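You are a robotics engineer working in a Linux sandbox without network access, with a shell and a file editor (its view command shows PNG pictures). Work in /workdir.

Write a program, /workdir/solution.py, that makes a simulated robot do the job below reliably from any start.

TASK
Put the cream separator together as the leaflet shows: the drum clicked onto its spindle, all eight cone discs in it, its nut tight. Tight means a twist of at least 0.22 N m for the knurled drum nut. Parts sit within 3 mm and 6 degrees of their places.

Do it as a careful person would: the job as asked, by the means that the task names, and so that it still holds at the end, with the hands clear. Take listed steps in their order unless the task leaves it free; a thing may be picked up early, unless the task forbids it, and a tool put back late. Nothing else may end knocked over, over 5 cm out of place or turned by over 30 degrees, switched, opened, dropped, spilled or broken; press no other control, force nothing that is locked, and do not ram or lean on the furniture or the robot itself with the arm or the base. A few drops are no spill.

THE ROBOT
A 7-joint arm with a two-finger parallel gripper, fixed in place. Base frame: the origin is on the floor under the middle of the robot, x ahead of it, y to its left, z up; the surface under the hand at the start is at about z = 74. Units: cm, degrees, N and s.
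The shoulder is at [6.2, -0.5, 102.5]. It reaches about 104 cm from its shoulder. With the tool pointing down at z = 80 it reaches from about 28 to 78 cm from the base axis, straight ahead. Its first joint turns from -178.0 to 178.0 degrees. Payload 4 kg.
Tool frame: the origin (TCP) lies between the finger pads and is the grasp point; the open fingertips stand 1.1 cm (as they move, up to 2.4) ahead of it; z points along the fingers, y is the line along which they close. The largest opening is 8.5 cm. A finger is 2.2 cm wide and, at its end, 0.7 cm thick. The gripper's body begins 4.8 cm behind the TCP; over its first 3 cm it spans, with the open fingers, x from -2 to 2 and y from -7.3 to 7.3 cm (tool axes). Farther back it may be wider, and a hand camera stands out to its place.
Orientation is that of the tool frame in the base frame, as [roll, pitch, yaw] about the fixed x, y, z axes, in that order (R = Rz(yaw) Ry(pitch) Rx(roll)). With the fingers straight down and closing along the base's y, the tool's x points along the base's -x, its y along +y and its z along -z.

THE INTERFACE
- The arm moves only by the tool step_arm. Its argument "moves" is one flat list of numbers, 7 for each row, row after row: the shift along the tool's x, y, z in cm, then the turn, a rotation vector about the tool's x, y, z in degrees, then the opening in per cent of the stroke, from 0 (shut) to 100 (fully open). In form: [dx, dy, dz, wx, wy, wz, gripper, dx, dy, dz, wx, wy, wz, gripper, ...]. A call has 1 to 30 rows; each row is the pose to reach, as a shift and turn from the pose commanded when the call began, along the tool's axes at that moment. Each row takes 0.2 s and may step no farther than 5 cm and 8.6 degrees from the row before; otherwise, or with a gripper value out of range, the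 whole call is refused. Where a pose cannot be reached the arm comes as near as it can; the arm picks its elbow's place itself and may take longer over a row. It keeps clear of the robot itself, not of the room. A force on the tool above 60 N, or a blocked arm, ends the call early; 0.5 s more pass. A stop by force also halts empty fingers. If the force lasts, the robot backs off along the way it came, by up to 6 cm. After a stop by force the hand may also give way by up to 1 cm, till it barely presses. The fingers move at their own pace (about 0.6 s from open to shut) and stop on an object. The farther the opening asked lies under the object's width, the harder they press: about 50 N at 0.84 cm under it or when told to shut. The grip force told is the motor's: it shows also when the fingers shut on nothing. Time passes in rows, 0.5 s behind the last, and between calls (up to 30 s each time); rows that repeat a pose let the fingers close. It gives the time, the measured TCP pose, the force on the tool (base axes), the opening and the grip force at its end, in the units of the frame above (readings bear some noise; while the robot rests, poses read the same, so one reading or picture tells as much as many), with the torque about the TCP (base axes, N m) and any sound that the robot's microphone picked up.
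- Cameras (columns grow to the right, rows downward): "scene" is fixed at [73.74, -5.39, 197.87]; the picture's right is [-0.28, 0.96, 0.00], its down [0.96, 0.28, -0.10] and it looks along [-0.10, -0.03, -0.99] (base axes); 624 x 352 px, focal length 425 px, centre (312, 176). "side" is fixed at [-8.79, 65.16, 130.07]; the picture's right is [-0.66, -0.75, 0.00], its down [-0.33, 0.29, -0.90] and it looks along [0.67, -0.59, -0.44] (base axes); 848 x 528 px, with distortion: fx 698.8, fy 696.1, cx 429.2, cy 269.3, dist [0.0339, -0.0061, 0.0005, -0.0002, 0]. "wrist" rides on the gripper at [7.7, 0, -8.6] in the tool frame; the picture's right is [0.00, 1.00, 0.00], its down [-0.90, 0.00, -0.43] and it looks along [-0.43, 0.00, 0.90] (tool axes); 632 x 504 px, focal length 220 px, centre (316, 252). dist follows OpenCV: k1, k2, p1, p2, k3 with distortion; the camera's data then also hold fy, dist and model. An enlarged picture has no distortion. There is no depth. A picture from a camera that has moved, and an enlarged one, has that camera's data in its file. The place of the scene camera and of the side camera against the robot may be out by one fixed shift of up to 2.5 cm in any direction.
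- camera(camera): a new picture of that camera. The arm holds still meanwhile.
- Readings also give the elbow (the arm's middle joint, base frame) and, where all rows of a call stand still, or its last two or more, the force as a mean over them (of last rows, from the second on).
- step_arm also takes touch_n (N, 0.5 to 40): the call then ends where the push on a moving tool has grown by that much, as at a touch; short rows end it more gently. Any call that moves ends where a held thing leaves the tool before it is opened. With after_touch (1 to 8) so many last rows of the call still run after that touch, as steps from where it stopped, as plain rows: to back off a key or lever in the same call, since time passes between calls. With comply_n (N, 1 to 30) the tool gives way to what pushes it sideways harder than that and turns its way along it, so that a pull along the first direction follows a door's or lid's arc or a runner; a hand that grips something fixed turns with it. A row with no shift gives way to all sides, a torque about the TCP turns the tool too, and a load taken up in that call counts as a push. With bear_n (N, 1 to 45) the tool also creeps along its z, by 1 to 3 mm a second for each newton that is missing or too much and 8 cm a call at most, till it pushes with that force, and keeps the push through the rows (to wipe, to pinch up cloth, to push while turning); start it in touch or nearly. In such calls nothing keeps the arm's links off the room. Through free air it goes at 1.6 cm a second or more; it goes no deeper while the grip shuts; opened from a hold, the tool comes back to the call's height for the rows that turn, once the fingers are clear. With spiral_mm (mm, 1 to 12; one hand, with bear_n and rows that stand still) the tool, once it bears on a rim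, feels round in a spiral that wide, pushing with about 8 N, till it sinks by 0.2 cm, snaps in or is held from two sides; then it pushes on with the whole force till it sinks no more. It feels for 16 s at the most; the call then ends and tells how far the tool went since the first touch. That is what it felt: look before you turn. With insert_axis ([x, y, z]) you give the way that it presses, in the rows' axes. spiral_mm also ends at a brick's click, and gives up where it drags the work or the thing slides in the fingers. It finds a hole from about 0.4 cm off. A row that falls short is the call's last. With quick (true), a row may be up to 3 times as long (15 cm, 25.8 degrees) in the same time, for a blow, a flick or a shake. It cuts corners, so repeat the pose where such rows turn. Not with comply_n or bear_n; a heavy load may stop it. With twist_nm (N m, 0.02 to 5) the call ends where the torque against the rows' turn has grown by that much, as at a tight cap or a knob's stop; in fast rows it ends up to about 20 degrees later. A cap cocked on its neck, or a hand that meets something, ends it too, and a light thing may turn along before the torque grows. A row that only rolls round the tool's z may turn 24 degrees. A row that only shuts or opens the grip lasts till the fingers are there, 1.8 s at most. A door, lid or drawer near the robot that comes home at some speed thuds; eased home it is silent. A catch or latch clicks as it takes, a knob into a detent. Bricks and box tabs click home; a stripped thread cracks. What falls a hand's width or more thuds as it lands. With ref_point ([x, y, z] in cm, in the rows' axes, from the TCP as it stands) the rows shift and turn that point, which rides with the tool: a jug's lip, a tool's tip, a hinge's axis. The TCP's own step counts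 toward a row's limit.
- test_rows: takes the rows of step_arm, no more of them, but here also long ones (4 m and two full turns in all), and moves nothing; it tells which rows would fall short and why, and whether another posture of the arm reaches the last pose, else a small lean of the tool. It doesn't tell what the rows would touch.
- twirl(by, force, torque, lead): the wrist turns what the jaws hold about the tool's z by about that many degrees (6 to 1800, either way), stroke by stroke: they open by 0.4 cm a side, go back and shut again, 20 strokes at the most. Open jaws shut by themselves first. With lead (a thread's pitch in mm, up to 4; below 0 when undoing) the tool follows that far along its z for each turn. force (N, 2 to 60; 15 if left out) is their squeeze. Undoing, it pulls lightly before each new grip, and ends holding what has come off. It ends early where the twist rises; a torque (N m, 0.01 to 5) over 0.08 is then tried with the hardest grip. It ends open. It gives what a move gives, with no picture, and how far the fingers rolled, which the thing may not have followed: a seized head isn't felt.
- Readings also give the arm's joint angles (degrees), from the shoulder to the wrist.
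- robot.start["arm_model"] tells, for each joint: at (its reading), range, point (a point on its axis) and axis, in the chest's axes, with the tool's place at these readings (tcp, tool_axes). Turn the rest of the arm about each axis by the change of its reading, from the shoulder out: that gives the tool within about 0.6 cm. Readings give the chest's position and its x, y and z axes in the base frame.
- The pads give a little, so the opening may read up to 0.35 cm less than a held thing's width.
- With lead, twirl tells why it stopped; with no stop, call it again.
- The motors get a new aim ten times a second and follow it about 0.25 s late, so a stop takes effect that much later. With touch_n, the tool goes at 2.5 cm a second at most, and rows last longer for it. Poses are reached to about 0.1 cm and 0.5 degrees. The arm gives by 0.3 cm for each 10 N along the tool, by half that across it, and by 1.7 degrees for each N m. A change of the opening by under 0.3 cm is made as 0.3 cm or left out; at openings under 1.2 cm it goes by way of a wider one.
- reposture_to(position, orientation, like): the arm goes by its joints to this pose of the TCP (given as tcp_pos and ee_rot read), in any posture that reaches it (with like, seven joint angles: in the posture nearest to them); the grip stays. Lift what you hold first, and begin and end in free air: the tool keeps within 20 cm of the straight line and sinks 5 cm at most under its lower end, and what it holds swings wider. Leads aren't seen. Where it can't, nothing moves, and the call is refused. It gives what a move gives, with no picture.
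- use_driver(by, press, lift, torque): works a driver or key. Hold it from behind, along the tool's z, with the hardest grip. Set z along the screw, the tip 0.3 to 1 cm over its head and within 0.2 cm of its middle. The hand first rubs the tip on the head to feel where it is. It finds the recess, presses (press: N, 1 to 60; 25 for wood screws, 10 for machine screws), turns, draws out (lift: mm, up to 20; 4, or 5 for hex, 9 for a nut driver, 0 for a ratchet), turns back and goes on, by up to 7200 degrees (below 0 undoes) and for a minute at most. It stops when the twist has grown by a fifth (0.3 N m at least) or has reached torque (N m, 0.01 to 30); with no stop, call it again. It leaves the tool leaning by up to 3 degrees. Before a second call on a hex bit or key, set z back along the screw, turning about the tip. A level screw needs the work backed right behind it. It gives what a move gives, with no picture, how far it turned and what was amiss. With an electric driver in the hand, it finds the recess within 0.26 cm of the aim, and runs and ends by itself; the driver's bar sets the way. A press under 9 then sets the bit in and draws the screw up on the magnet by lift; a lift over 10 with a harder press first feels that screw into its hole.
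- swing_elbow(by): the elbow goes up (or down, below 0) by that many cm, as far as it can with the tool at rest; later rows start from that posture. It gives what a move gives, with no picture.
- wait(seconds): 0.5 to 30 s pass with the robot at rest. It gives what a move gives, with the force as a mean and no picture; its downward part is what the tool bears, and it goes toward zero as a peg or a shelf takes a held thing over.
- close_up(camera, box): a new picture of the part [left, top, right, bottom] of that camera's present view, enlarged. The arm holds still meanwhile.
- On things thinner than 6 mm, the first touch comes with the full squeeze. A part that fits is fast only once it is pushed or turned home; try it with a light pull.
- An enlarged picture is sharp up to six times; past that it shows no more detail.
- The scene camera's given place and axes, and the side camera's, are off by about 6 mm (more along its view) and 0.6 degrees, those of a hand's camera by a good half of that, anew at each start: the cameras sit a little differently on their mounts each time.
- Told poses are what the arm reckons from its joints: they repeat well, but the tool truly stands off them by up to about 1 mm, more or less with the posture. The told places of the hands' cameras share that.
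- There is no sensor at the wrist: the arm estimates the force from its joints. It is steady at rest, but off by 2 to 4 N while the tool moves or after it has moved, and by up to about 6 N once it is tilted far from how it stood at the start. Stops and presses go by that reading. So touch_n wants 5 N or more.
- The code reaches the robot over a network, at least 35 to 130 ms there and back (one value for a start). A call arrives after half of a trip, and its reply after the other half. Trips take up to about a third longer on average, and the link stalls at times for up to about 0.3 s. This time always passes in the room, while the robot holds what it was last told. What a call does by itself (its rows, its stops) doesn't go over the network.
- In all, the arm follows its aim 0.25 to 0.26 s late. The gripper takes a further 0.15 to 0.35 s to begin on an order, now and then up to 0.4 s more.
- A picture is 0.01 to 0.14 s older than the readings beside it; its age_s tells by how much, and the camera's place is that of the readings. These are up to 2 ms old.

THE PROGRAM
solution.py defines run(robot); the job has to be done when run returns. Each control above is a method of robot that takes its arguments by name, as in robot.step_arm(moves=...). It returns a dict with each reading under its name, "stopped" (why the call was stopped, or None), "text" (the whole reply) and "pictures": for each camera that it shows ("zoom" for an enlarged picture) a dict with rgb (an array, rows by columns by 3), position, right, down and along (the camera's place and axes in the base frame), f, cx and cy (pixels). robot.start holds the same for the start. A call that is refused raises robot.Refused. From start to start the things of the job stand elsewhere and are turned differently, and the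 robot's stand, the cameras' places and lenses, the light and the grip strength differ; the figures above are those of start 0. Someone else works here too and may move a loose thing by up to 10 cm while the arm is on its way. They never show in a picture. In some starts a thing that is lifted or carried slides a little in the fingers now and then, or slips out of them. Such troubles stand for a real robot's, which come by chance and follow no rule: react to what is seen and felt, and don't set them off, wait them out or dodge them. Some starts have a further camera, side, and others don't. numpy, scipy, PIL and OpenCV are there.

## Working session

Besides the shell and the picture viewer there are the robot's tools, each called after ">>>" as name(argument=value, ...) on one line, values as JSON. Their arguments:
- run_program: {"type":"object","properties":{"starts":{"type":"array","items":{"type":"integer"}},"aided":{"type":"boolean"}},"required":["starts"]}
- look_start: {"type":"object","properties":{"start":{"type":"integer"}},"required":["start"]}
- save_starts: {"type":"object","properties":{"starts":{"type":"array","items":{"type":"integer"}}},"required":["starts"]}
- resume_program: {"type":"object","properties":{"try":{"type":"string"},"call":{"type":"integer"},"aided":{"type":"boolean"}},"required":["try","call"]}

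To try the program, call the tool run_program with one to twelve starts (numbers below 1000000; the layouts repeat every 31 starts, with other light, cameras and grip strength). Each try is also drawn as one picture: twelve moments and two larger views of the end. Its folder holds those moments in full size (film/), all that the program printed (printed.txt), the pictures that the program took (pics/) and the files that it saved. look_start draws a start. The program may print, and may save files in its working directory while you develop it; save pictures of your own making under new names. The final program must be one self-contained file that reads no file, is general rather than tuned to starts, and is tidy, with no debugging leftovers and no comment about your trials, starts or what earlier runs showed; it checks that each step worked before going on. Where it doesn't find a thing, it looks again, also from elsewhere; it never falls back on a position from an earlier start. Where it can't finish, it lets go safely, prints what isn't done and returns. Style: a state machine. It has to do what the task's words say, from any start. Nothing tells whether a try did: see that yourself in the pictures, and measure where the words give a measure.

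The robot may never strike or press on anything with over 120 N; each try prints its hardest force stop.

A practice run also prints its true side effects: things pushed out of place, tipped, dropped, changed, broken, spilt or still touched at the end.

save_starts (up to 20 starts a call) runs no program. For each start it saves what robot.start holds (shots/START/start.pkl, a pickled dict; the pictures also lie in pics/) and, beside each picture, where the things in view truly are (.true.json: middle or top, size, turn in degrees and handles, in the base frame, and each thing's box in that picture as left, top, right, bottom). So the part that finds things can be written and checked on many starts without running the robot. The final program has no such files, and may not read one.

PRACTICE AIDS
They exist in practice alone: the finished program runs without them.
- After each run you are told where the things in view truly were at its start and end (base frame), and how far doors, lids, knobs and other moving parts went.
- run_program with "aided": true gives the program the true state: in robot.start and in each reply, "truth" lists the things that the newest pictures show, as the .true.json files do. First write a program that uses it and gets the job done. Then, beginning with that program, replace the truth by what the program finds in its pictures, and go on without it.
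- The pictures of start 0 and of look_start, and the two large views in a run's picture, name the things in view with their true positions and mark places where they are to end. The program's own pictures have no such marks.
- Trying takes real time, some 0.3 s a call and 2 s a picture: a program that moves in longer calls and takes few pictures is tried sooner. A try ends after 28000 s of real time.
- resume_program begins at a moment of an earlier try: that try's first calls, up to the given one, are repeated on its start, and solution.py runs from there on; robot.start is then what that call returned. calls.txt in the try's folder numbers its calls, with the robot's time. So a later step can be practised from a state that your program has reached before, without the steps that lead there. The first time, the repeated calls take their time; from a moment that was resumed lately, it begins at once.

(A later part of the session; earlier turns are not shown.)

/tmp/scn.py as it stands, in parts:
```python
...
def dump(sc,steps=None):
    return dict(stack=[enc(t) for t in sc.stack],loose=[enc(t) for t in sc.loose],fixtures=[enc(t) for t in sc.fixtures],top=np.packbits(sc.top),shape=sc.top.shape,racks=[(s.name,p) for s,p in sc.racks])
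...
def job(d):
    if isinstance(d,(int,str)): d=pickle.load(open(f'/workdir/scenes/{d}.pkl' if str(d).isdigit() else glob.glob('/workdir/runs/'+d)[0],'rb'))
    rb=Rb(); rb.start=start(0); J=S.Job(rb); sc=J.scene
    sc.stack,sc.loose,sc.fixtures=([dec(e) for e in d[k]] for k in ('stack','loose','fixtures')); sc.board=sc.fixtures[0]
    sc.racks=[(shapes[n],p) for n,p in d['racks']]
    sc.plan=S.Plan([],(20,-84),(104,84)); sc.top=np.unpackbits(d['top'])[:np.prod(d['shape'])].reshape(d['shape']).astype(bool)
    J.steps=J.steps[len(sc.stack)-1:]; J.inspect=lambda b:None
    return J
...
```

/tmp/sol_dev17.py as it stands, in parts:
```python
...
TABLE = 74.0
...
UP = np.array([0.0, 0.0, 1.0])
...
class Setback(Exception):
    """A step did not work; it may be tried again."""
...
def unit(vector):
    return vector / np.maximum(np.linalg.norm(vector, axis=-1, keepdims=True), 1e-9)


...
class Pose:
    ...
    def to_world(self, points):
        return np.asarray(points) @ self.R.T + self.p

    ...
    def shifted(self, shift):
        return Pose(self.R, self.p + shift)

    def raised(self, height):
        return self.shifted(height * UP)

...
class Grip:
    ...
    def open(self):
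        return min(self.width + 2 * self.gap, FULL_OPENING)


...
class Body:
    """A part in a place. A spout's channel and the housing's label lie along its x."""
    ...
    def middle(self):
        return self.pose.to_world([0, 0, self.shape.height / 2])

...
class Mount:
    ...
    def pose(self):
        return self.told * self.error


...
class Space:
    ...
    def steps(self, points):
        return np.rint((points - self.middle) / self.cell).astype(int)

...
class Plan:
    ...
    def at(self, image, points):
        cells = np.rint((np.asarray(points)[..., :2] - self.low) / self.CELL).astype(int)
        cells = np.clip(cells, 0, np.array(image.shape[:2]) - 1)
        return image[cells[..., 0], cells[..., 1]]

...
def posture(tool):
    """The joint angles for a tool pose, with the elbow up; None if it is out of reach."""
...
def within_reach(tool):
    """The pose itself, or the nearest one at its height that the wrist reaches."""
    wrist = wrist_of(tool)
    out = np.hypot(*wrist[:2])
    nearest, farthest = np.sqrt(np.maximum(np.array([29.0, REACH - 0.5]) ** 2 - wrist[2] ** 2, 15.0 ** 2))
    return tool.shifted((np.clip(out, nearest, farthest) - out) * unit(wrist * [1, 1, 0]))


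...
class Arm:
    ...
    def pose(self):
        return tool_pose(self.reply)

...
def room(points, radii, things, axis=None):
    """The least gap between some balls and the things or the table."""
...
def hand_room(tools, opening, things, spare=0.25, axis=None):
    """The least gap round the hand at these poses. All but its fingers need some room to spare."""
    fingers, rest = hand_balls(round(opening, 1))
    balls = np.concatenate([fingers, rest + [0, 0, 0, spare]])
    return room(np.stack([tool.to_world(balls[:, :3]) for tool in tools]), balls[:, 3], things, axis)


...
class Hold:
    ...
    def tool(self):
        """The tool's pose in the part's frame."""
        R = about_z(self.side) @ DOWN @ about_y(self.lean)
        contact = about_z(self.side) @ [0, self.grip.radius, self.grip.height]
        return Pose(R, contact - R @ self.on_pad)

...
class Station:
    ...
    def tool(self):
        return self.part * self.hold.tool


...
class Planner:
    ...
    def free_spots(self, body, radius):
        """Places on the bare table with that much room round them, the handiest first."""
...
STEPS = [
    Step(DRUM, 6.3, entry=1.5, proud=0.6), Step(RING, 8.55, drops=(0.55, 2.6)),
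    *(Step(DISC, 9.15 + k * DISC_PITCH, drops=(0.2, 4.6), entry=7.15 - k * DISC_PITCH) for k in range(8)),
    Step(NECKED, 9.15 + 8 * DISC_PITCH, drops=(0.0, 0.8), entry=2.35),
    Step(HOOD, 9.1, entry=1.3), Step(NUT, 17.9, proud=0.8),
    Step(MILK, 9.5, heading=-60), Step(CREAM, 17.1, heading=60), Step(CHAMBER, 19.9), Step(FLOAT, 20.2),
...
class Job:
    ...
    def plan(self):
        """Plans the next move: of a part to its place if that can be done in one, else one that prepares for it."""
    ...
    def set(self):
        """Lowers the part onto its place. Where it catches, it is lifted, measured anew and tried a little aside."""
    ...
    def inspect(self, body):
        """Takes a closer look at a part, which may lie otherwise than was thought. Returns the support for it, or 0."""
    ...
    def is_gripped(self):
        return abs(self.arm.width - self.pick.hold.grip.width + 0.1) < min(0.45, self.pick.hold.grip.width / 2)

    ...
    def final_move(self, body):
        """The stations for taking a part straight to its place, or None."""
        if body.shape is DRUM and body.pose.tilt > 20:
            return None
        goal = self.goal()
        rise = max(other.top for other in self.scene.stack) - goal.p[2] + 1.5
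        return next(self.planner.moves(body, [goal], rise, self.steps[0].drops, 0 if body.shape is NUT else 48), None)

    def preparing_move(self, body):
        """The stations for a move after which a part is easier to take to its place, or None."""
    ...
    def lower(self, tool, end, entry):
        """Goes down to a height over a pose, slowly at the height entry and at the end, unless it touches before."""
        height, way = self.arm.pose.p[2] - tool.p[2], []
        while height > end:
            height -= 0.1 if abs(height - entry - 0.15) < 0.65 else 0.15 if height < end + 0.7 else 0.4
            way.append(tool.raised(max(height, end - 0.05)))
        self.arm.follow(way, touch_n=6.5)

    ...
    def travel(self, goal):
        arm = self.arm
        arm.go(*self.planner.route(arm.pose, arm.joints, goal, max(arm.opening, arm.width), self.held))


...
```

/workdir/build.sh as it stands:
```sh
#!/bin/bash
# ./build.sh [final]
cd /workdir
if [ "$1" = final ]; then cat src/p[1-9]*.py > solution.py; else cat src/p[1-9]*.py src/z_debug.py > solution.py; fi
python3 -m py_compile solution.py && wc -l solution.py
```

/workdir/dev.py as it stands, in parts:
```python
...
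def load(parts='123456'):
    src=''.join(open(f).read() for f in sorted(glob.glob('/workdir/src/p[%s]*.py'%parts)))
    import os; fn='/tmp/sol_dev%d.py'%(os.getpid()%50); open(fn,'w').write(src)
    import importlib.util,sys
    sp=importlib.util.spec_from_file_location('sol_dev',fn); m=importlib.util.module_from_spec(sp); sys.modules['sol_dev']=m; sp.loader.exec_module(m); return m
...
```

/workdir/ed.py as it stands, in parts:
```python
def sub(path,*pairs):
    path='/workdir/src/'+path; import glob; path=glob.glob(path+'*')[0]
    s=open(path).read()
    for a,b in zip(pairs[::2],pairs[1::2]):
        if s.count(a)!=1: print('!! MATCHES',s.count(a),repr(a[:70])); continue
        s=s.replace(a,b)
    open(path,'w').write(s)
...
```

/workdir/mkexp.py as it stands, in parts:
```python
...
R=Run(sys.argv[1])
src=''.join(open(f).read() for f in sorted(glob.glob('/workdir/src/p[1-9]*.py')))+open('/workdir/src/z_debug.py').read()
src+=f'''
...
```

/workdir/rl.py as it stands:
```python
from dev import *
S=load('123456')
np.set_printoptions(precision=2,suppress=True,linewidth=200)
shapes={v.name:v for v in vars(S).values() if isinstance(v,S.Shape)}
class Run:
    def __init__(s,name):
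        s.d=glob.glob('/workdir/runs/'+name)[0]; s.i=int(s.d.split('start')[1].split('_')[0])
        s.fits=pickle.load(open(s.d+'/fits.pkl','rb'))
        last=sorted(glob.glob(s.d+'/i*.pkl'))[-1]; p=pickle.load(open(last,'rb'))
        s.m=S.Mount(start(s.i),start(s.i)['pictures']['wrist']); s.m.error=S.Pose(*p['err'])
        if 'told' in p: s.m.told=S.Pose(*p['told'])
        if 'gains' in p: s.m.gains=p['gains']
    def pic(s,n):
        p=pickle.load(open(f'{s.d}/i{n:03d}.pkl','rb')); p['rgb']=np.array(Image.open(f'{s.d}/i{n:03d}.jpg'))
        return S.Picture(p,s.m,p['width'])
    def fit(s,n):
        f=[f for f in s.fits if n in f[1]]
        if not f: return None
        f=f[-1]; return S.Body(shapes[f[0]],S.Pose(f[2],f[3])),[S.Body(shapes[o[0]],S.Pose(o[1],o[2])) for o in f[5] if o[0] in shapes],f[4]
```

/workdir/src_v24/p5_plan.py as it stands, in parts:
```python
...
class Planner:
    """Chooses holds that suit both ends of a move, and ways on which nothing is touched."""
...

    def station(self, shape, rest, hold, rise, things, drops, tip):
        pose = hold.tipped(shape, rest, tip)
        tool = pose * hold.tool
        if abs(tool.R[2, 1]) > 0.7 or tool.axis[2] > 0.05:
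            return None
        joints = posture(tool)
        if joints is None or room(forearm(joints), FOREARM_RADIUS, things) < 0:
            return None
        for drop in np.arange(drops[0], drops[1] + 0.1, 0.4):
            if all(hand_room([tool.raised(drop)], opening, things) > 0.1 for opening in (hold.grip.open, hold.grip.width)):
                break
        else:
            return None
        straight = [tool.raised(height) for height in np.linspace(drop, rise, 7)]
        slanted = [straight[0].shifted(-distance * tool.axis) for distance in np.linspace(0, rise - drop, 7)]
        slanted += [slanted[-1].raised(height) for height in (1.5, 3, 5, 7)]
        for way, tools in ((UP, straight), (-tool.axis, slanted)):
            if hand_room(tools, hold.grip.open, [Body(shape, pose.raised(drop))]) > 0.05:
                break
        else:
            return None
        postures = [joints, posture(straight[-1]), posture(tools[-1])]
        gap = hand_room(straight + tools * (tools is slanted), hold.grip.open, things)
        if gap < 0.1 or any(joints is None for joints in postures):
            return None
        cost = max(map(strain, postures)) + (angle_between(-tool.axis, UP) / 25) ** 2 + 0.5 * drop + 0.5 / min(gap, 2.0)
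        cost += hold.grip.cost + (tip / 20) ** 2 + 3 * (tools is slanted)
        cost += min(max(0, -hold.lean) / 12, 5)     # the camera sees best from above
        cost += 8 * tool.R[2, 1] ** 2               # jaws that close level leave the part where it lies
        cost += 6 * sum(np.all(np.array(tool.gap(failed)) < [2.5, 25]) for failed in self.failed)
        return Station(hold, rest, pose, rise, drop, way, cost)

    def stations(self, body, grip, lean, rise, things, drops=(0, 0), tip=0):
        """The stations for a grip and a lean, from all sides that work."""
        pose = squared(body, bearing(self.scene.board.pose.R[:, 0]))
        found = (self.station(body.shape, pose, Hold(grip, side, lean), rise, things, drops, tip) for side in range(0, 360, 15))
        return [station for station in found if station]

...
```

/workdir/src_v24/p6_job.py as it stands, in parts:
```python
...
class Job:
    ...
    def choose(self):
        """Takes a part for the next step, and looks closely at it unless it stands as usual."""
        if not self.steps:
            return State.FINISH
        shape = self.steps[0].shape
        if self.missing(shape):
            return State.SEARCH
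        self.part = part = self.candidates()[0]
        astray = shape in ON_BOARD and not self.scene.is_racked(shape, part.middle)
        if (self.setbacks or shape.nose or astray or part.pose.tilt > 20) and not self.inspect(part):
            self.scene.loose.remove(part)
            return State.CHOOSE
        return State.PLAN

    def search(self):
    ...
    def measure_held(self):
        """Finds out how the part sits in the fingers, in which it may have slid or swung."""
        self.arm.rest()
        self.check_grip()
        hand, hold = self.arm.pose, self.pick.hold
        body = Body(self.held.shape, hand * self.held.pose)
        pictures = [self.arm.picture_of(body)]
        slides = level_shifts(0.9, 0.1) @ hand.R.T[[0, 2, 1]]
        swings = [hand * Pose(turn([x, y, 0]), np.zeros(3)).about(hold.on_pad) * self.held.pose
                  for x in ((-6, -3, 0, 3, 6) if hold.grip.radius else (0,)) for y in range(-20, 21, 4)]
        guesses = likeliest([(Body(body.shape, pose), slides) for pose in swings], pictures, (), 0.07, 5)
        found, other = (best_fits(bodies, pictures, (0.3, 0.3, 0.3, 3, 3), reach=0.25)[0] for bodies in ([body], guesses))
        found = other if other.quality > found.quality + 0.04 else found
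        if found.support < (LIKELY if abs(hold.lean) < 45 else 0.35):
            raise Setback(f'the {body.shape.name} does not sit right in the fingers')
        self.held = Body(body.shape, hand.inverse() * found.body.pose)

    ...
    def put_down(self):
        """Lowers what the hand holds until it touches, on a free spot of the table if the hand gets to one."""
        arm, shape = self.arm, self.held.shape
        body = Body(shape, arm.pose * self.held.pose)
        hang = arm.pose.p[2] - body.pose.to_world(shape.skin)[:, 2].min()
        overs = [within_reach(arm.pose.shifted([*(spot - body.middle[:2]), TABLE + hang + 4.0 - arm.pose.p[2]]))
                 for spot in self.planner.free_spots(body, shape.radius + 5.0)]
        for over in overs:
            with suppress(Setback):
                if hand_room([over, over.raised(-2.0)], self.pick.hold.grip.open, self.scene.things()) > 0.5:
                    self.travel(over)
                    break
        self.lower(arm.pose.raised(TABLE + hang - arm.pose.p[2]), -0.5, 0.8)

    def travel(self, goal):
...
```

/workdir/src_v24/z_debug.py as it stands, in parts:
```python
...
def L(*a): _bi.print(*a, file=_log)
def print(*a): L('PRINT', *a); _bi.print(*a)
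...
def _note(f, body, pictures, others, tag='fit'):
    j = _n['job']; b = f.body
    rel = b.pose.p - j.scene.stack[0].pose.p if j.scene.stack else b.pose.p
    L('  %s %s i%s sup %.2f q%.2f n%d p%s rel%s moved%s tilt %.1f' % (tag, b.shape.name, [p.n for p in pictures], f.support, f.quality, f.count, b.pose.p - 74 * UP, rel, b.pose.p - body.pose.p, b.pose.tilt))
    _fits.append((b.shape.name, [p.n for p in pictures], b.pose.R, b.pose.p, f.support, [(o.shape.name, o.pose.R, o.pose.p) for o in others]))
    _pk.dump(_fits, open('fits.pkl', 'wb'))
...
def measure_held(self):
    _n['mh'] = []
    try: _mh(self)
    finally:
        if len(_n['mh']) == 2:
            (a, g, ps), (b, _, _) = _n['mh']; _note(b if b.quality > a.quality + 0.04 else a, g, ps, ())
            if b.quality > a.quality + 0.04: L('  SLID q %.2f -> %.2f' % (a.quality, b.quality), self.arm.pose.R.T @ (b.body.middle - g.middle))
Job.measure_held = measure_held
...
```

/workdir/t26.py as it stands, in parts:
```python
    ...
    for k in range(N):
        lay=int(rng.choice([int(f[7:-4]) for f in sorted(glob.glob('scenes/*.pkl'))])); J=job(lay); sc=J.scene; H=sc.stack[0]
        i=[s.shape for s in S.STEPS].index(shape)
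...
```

View /workdir/v/a.png

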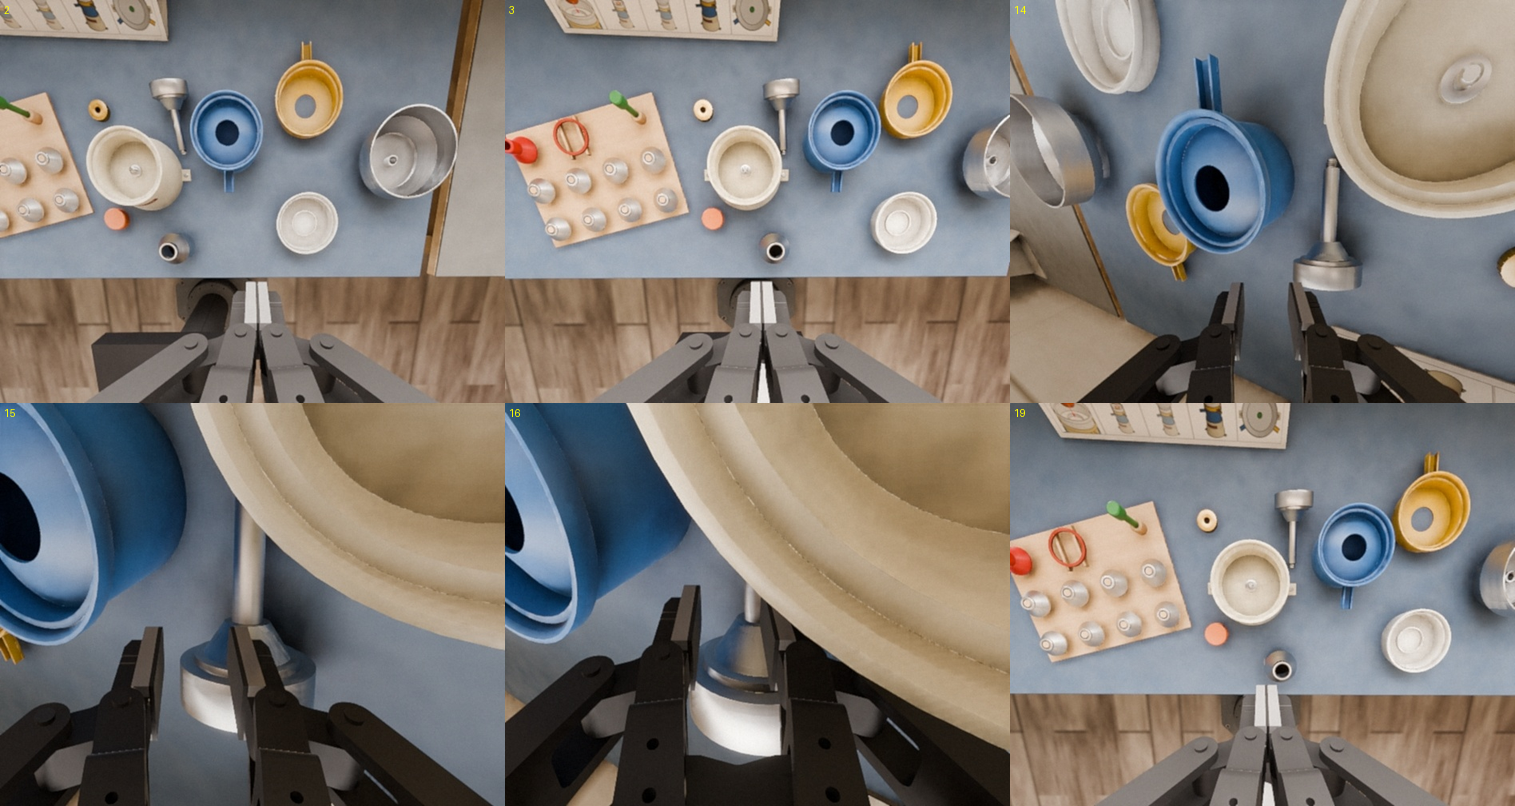

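```bash
cd /workdir && cat scn.py; grep -n "^[A-Z]\{4,\}\|plan final\|mount\|nothing near\|fit near" runs/032_start113/log.txt | awk -F: '$1>150' | grep -v "cone disc (\|^[0-9]*:\(SET\|CARRY\|RELEASE\|JUDGE\|GRASP\|APPROACH\|CHECK\|STOP\)\|plan final=True cone" | cut -c1-330 | head -70
```

```text
"""scene cache: dump(scene)->dict, job(S,dict)->Job"""
from rl import *
def enc(t):
    return ('block',t.pose.R,t.pose.p,t.size) if type(t).__name__=='Block' else (t.shape.name,t.pose.R,t.pose.p)
def dump(sc,steps=None):
    return dict(stack=[enc(t) for t in sc.stack],loose=[enc(t) for t in sc.loose],fixtures=[enc(t) for t in sc.fixtures],top=np.packbits(sc.top),shape=sc.top.shape,racks=[(s.name,p) for s,p in sc.racks])
def dec(e):
    return S.Block(S.Pose(e[1],e[2]),e[3]) if e[0]=='block' else S.Body(shapes[e[0]],S.Pose(e[1],e[2]))
class Rb:
    def wait(s,**k): return s.start
    def camera(s,**k): return s.start
def job(d):
    if isinstance(d,(int,str)): d=pickle.load(open(f'/workdir/scenes/{d}.pkl' if str(d).isdigit() else glob.glob('/workdir/runs/'+d)[0],'rb'))
    rb=Rb(); rb.start=start(0); J=S.Job(rb); sc=J.scene
    sc.stack,sc.loose,sc.fixtures=([dec(e) for e in d[k]] for k in ('stack','loose','fixtures')); sc.board=sc.fixtures[0]
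    sc.racks=[(shapes[n],p) for n,p in d['racks']]
    sc.plan=S.Plan([],(20,-84),(104,84)); sc.top=np.unpackbits(d['top'])[:np.prod(d['shape'])].reshape(d['shape']).astype(bool)
    J.steps=J.steps[len(sc.stack)-1:]; J.inspect=lambda b:None
    return J
if __name__=='__main__':
    import sys
    for name in sys.argv[1:]:
        sc=S.Scene()
        if name.isdigit():
            i=int(name); ps=ovs(S,i); sc.lay_out(ps); H=sc.plan.standing(S.HOUSING,74)[0][0]; H=S.fit(H,ps,(1,1,.1,.01,.01),reach=.8,free_mount=True).body; H.pose=S.upright(*H.pose.p,180); sc.stack=[H]
        else:
            R=Run(name); i=R.i%31; ps=[R.pic(n) for n in range(1,5)]; H=R.fit(5)[0]; H.pose=S.upright(*H.pose.p,180); sc.stack=[H]
        sc.lay_out(ps)
        for sh in S.SEARCH_ORDER: sc.find_standing(sh,8 if sh is S.DISC else 1)
        sc.find_fixtures(); miss=[sh for sh in S.SEARCH_ORDER if sum(b.shape is sh for b in sc.loose)<(8 if sh is S.DISC else 1)]
        sc.find_fallen(list(miss)); print(i,len(sc.loose),flush=True)
        pickle.dump(dump(sc),open(f'scenes/{i}.pkl','wb'))
165:  nothing near [71.67 -8.85 74.  ]
166:  mount [-0.34  0.13 -0.16] [ 0.14  0.33 -0.13] housing [58.58  2.32 73.97] label -180 [('milk tank', [61.0, -51.0], 0), ('milk spout', [65.0, -16.0], 0), ('cream spout', [73.0, -32.0], 0), ('float chamber', [48.0, -33.0], 0), ('necked disc', [63.0, 49.0], 0), ('rubber ring', [66.0, 39.0], 0), ('float', [49.0, 10.0], 0), ('p
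167:CHOOSE drum base (c94)
168:SEARCH drum base (c94)
172:  fit near 12s drum base i[40, 41, 42] sup 0.72 q0.43 n847 p[ 74.13 -11.19   4.07] rel[ 15.55 -13.51   4.1 ] moved[ 2.46 -2.33  4.07] tilt 106.5
178:PLAN drum base (c106)
179:PRINT plan: no hold was found for the drum base
180:RECOVER drum base (c106)
183:SURVEY drum base (c108)
210:  fit near 13s drum base i[48, 47, 49] sup 0.49 q0.26 n738 p[74.67 -9.84  3.66] rel[ 16.08 -12.16   3.69] moved[ 3.95 -1.27  3.66] tilt 104.4
211:  mount [-0.34  0.13 -0.16] [ 0.14  0.33 -0.13] housing [58.58  2.32 73.97] label -180 [('milk tank', [61.0, -51.0], 0), ('milk spout', [65.0, -16.0], 0), ('cream spout', [73.0, -32.0], 0), ('float chamber', [48.0, -33.0], 0), ('necked disc', [63.0, 49.0], 0), ('rubber ring', [66.0, 39.0], 0), ('float', [49.0, 10.0], 0), ('p
212:CHOOSE drum base (c119)
218:PLAN drum base (c125)
219:  plan final=False milk spout side 30 lean 40 r6 h7.6 tilt 0>0 | [78. 56. 74.] side 30 drop 0.0 rise 4.0 cost 3.4 3.1 cpu 3.2
251:  fit near 8s milk spout i[59, 60, 61] sup 0.87 q0.58 n745 p[77.95 56.   -0.16] rel[19.37 53.68 -0.13] moved[-0.05 -0.   -4.36] tilt 0.4
254:CHOOSE drum base (c152)
260:PLAN drum base (c158)
261:  plan final=False drum base side 150 lean 66 r0 h6.2 tilt 106>0 | [ 58. -18.  74.] side 195 drop 0.0 rise 4.0 cost 8.5 8.8 cpu 0.5
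292:PLAN drum base (c181)
293:  plan final=True drum base side 150 lean 0 r0 h8.5 tilt 0>0 | [58.58  2.32 80.27] side 165 drop 0.0 rise 5.5 cost 0.3 0.3 cpu 0.2
319:FASTEN drum base (c200)
330:CHOOSE rubber ring (c207)
331:PLAN rubber ring (c207)
332:  plan final=True rubber ring side 270 lean 40 r-3 h0.2 tilt 0>0 | [58.58  2.32 82.52] side 150 drop 1.7500000000000002 rise 11.9 cost 3.8 6.3 cpu 4.7
653:CHOOSE necked disc (c407)
654:PLAN necked disc (c407)
655:  plan final=True necked disc side 210 lean 16 r0 h2.8 tilt 0>0 | [58.58  2.32 87.92] side 165 drop 0.0 rise 6.5 cost 0.9 0.9 cpu 0.3
692:CHOOSE drum hood (c435)
693:PLAN drum hood (c435)
694:  plan final=True drum hood side 165 lean 0 r0 h8.2 tilt 0>0 | [58.58  2.32 83.07] side 165 drop 0.0 rise 11.3 cost 0.3 0.5 cpu 0.6
726:CHOOSE drum nut (c457)
727:PLAN drum nut (c457)
728:  plan final=True drum nut side 180 lean 0 r0 h0.8 tilt 0>0 | [58.58  2.32 91.87] side 165 drop 0.0 rise 2.5 cost 1.2 0.5 cpu 0.2
755:FASTEN drum nut (c475)
805:CHOOSE milk spout (c506)
812:PLAN milk spout (c512)
813:  plan final=True milk spout side 60 lean 40 r-6 h7.6 tilt 0>0 | [58.58  2.32 83.47] side 60 drop 0.0 rise 11.2 cost 3.2 3.7 cpu 0.4
850:CHOOSE cream spout (c541)
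855:  nothing near [ 72.51 -32.27  75.8 ]
857:CHOOSE cream spout (c547)
858:SEARCH cream spout (c547)
862:  nothing near [ 67.71 -14.99  74.  ]
866:  nothing near [ 74.35 -31.98  74.  ]
871:  nothing near [41.63 -3.82 74.  ]
875:  nothing near [58.58  2.32 91.07]
876:PRINT search: the cream spout was not found
877:RECOVER cream spout (c572)
879:SURVEY cream spout (c573)
892:  mount [-0.34  0.13 -0.16] [ 0.14  0.33 -0.13] housing [58.58  2.32 73.97] label -180 [('milk tank', [61.0, -51.0], 0), ('cream spout', [82.0, -31.0], 0), ('float chamber', [48.0, -33.0], 0), ('float', [49.0, 10.0], 0), ('plug', [70.0, 25.0], 0)]
893:CHOOSE cream spout (c584)
901:PLAN cream spout (c591)
902:  plan final=True cream spout side 195 lean 24 r-6 h2.8 tilt 0>0 | [58.58  2.32 91.07] side 195 drop 0.0 rise 3.6 cost 1.5 2.2 cpu 0.5
944:CHOOSE float chamber (c623)
945:PLAN float chamber (c623)
946:  plan final=True float chamber side 120 lean 0 r6 h3.0 tilt 0>0 | [58.58  2.32 93.87] side 165 drop 0.0 rise 2.3 cost 0.3 0.4 cpu 0.3
978:CHOOSE float (c646)
979:PLAN float (c646)
980:  plan final=True float side 300 lean -8 r0 h1.5 tilt 0>0 | [58.58  2.32 94.17] side 210 drop 0.0 rise 5.0 cost 2.8 1.7 cpu 0.8
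1011:CHOOSE milk tank (c668)
1012:PLAN milk tank (c668)
1013:  plan final=True milk tank side 75 lean 8 r8 h7.2 tilt 0>0 | [58.58  2.32 96.87] side 165 drop 0.0 rise 2.3 cost 0.4 0.4 cpu 0.6
1044:CHOOSE plug (c690)
1045:PLAN plug (c690)
1046:  plan final=True plug side 180 lean 8 r0 h8.1 tilt 0>0 | [58.58  2.32 97.17] side 165 drop 0.0 rise 9.7 cost 0.4 0.5 cpu 0.4
1071:FASTEN plug (c709)
1082:CHOOSE  (c717)
1083:FINISH  (c717)
```

```bash
cd /workdir && ls runs/032_start113/scene_c0[0-9]*; cat > t49.py <<'EOF'
from scn import *
J=job('032_start113/scene_c030.pkl'); drum=[b for b in J.scene.loose if b.shape is S.DRUM][0]
m=J.preparing_move(drum); pk=m[0]; print(pk.hold.side,pk.hold.lean,pk.way,pk.cost,pk.tool.R[2,1])
for h in np.arange(0,3.1,.25):
    t=pk.tool.shifted(h*pk.way); print(h,'own %.2f'%S.hand_room([t],pk.hold.grip.open,[drum]),'housing %.2f'%S.hand_room([t],pk.hold.grip.open,J.scene.stack,spare=0))
EOF
python t49.py
```

```text
runs/032_start113/scene_c024.pkl
runs/032_start113/scene_c030.pkl
runs/032_start113/scene_c053.pkl
runs/032_start113/scene_c071.pkl
runs/032_start113/scene_c094.pkl
210 106 [0. 0. 1.] 7.1534027168939724 -0.47961467224614196
0.0 own 0.49 housing 0.52
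0.25 own 0.37 housing 0.62
0.5 own 0.25 housing 0.72
0.75 own 0.13 housing 0.85
1.0 own 0.05 housing 1.00
1.25 own -0.03 housing 1.19
1.5 own -0.03 housing 1.36
1.75 own 0.01 housing 1.55
2.0 own 0.13 housing 1.74
2.25 own 0.15 housing 1.97
2.5 own 0.19 housing 2.16
2.75 own 0.26 housing 2.21
3.0 own 0.40 housing 2.21
```

```bash
cd /workdir && python - <<'EOF'
from ed import *
sub('p5', """        slanted = [straight[0].shifted(-distance * tool.axis) for distance in np.linspace(0, rise - drop, 7)]
        slanted += [slanted[-1].raised(height) for height in (1.5, 3, 5, 7)]
        for way, tools in ((UP, straight), (-tool.axis, slanted)):
            if hand_room(tools, hold.grip.open, [Body(shape, pose.raised(drop))]) > 0.05:
                break
        else:
            return None
        postures = [joints, posture(straight[-1]), posture(tools[-1])]
        gap = hand_room(straight + tools * (tools is slanted), hold.grip.open, things)
""", """        jaws = tool.R[:, 1]
        for detour, way in ((0, UP), (1, unit(UP - jaws[2] * jaws)), (3, -tool.axis)):
            tools = [straight[0].shifted(distance * way) for distance in (rise - drop) * np.linspace(0, 1, 12) ** 1.5]
            tools += [tools[-1].raised(height) for height in (1.5, 3, 5, 7) if detour]
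            if hand_room(tools, hold.grip.open, [Body(shape, pose.raised(drop))]) > 0.05 + 0.5 * abs(way @ jaws):
                break
        else:
            return None
        postures = [joints, posture(straight[-1]), posture(tools[-1])]
        gap = hand_room(straight + tools * bool(detour), hold.grip.open, things)
""",
"cost += hold.grip.cost + (tip / 20) ** 2 + 3 * (tools is slanted)", "cost += hold.grip.cost + (tip / 20) ** 2 + detour",
"cost += 8 * tool.R[2, 1] ** 2               # jaws", "cost += 8 * jaws[2] ** 2                    # jaws")
sub('p6', "found = other if other.quality > found.quality + 0.04 else found",
 "found = other if other.quality > found.quality + (0.04 if other.quality > 0.5 else 0.13) else found",
"""and not self.inspect(part):
            self.scene.loose.remove(part)
""", """and not self.inspect(part):
            if not self.setbacks:
                raise Setback(f'the {shape.name} is not where it was')
            self.scene.loose.remove(part)
""",
'''        """Lowers what the hand holds until it touches, on a free spot of the table if the hand gets to one."""
        arm, shape = self.arm, self.held.shape
        body = Body(shape, arm.pose * self.held.pose)
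        hang = arm.pose.p[2] - body.pose.to_world(shape.skin)[:, 2].min()
        overs = [within_reach(arm.pose.shifted([*(spot - body.middle[:2]), TABLE + hang + 4.0 - arm.pose.p[2]]))
                 for spot in self.planner.free_spots(body, shape.radius + 5.0)]
        for over in overs:
            with suppress(Setback):
                if hand_room([over, over.raised(-2.0)], self.pick.hold.grip.open, self.scene.things()) > 0.5:
                    self.travel(over)
                    break
        self.lower(arm.pose.raised(TABLE + hang - arm.pose.p[2]), -0.5, 0.8)
''', '''        """Lowers what the hand holds until it touches: where it is if the table is free there, else on a free spot."""
        arm, shape, things = self.arm, self.held.shape, self.scene.things()
        body = Body(shape, arm.pose * self.held.pose)
        skin = body.pose.to_world(shape.skin)
        hang, sinks = arm.pose.p[2] - skin[:, 2].min(), np.linspace(0, TABLE + 1.2 - skin[:, 2].min(), 16)
        free = (self.scene.plan.at(self.scene.top, skin).all() and room(skin + sinks[:, None, None] * UP, 0, things) > 0.8
                and hand_room([arm.pose.raised(sink) for sink in sinks], self.pick.hold.grip.open, things) > 0.5)
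        for spot in [] if free else self.planner.free_spots(body, shape.radius + 5.0):
            over = within_reach(arm.pose.shifted([*(spot - (arm.pose * self.held.pose).to_world([0, 0, shape.height / 2])[:2]),
                                                  TABLE + hang + 4.0 - arm.pose.p[2]]))
            with suppress(Setback):
                if self.is_gripped() and hand_room([over, over.raised(-2.0)], self.pick.hold.grip.open, things) > 0.5:
                    self.travel(over)
                    break
        if self.is_gripped():
            self.lower(arm.pose.raised(TABLE + hang - arm.pose.p[2]), -0.5, 0.8)
''')
# simpler form of the loop
sub('p6', """        for spot in [] if free else self.planner.free_spots(body, shape.radius + 5.0):
            over = within_reach(arm.pose.shifted([*(spot - (arm.pose * self.held.pose).to_world([0, 0, shape.height / 2])[:2]),
                                                  TABLE + hang + 4.0 - arm.pose.p[2]]))
            with""", """        overs = [within_reach(arm.pose.shifted([*(spot - body.middle[:2]), TABLE + hang + 4.0 - arm.pose.p[2]]))
                 for spot in self.planner.free_spots(body, shape.radius + 5.0) if not free]
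        for over in overs:
            with""")
sub('z_debug', "if b.quality > a.quality + 0.04: L(", "if b.quality > a.quality + (0.04 if b.quality > .5 else .13): L(", "_note(b if b.quality > a.quality + 0.04 else a", "_note(b if b.quality > a.quality + (0.04 if b.quality > .5 else .13) else a") if False else None
s=open('src/z_debug.py').read().replace("a.quality + 0.04","a.quality + (0.04 if b.quality > .5 else .13)"); open('src/z_debug.py','w').write(s)
EOF
python t49.py; ls scenes | wc -l; grep -l "preparing_move\|final_move" t*.py; nproc
```

```text
210 106 [0.03 0.48 0.88] 8.364923308256868 -0.47961467224614196
0.0 own 0.49 housing 0.52
0.25 own 0.49 housing 0.60
0.5 own 0.49 housing 0.69
0.75 own 0.49 housing 0.81
1.0 own 0.53 housing 0.92
1.25 own 0.56 housing 1.08
1.5 own 0.56 housing 1.22
1.75 own 0.59 housing 1.39
2.0 own 0.65 housing 1.55
2.25 own 0.74 housing 1.76
2.5 own 0.83 housing 1.89
2.75 own 0.96 housing 1.93
3.0 own 1.08 housing 1.97
27
t22.py
t26.py
t49.py
2
```

```bash
cd /workdir && cat dev.py | head -30; cat > t50.py <<'EOF'
import sys,os,time
from scn import *
if sys.argv[1]=='old':
    src=open('src_v24/p5_plan.py').read(); a=src.index('    def station('); b=src.index('    def stations(')
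    import textwrap; exec(textwrap.dedent(src[a:b]),vars(S)); S.Planner.station=S.station
files=sorted(glob.glob('scenes/*.pkl'))+sorted(glob.glob('runs/0[23][2-9]_*/scene_c*.pkl'))
seen=set(); out={}
for f in files:
    d=pickle.load(open(f,'rb'))
    try: J=job(d)
    except Exception: continue
    for b in J.scene.loose:
        if b.pose.tilt<20: continue
        key=(f.split('/scene_c')[0],b.shape.name,*np.round(b.middle/1.5),round(b.pose.tilt/20))
        if key in seen: continue
        seen.add(key)
        k=[s.shape for s in S.STEPS].index(b.shape); 
        if J.steps[0].shape is not b.shape: J.steps=list(S.STEPS[k:])
        t=time.process_time(); m=J.final_move(b); fin=m is not None; m=m or J.preparing_move(b)
        out[f+b.shape.name]=(b.shape.name,round(b.pose.tilt),fin,None if not m else (m[0].hold.side,m[0].hold.lean,round(m[0].cost+m[1].cost,1),round(m[0].way[2],2)),round(time.process_time()-t,1))
        pickle.dump(out,open('v/plan_%s.pkl'%sys.argv[1],'wb'))
print(len(out))
EOF
(timeout 570 python t50.py old & timeout 570 python t50.py new; wait)
```

```text
import glob, pickle, json, time
from PIL import Image
from mont import mont
def load(parts='123456'):
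    src=''.join(open(f).read() for f in sorted(glob.glob('/workdir/src/p[%s]*.py'%parts)))
    import os; fn='/tmp/sol_dev%d.py'%(os.getpid()%50); open(fn,'w').write(src)
    import importlib.util,sys
    sp=importlib.util.spec_from_file_location('sol_dev',fn); m=importlib.util.module_from_spec(sp); sys.modules['sol_dev']=m; sp.loader.exec_module(m); return m
import numpy as np, cv2
def start(i): return pickle.load(open(f'/workdir/shots/{i%31}/start.pkl','rb'))
def pic(S,path,mount,w=None):
    p=pickle.load(open(path+'.pkl','rb')); p['rgb']=np.array(Image.open(path+'.png').convert('RGB'))
    return S.Picture(p,mount,p['width'] if w is None else w)
def ovs(S,i):
    m=S.Mount(start(i),start(i)['pictures']['wrist']); d=glob.glob(f'/workdir/runs/00[67]_start{i}')[0]
    return [pic(S,f'{d}/ov{k}',m) for k in range(3)]
def truth(i):
    T={}
    for c in ('scene','side','wrist'):
        for t in json.load(open(f'/workdir/shots/{i%31}/pics/000_{c}.true.json'))['things']: T[(t['name'],tuple(t['centre']))]=t
    return list(T.values())
def overlay(S,p,bodies,others=(),k=1,img=None,col=(255,0,255)):
    if img is None:
        img=cv2.resize(p.rgb,None,fx=k,fy=k,interpolation=cv2.INTER_CUBIC).copy()
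        e=cv2.morphologyEx(cv2.resize(p.free,None,fx=k,fy=k),cv2.MORPH_GRADIENT,np.ones((2,2)))>0; img[e]=(0,255,255)
    for b in bodies:
        pts,_=S.visible_edges(p,b,[o for o in others if o is not b])
        for u in p.project(pts): cv2.circle(img,tuple(int(round(x)) for x in (u+.5)*k-.5),1,col,-1)
    return img
```

```bash
cd /workdir && cat > t51.py <<'EOF'
import pickle
a=pickle.load(open('v/plan_old.pkl','rb')); b=pickle.load(open('v/plan_new.pkl','rb'))
print(len(a),len(b)); same=0
for k in a:
    if k in b:
        if a[k][2:4]==b[k][2:4]: same+=1
        else: print(k[-48:],a[k][1:],b[k][2:])
print('same',same,'none old/new',sum(a[k][3] is None for k in a if k in b),sum(b[k][3] is None for k in a if k in b),'cpu',sum(a[k][4] for k in a if k in b),sum(b[k][4] for k in a if k in b))
EOF
python t51.py | sed 's/np.float64//g'
```

```text
126 75
scenes/12.pkldrum base (107, False, (135, 66, (26.6), (0.5)), 0.4) (False, (165, 106, (3.7), (1.0)), 1.5)
scenes/16.pkldrum base (106, False, (150, 66, (16.5), (1.0)), 0.7) (False, (150, 66, (17.7), (0.88)), 0.7)
scenes/20.pkldrum base (106, False, (210, 106, (8.5), (1.0)), 1.6) (False, (210, 106, (9.7), (0.88)), 1.6)
scenes/24.pkldrum base (106, False, (210, 66, (19.1), (1.0)), 0.5) (False, (210, 66, (20.1), (0.88)), 0.5)
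scenes/26.pkldrum base (106, False, (135, 74, (25.6), (0.57)), 0.5) (False, (135, 74, (23.6), (0.73)), 0.6)
scenes/6.pkldrum base (106, False, (225, 66, (26.4), (0.5)), 0.4) (False, (225, 66, (24.4), (0.73)), 0.4)
runs/023_start28/scene_c024.pkldrum base (106, False, (150, 66, (19.1), (1.0)), 0.6) (False, (150, 58, (19.9), (0.88)), 0.6)
runs/023_start28/scene_c028.pkldrum base (106, False, (150, 66, (19.3), (1.0)), 0.5) (False, (150, 66, (20.3), (0.88)), 0.5)
runs/024_start35/scene_c080.pkldrum base (106, False, (210, 74, (21.0), (1.0)), 0.4) (False, (180, 106, (3.9), (1.0)), 1.4)
runs/024_start35/scene_c109.pkldrum base (106, False, (210, 66, (18.8), (1.0)), 0.6) (False, (180, 106, (3.1), (1.0)), 1.3)
same 65 none old/new 6 6 cpu 491.1 561.3
```

```bash
cd /workdir && ./build.sh && rm -rf src_v25 && cp -r src src_v25 && python -c "import solution" ; rm -f log.txt
```

```text
2308 solution.py
```

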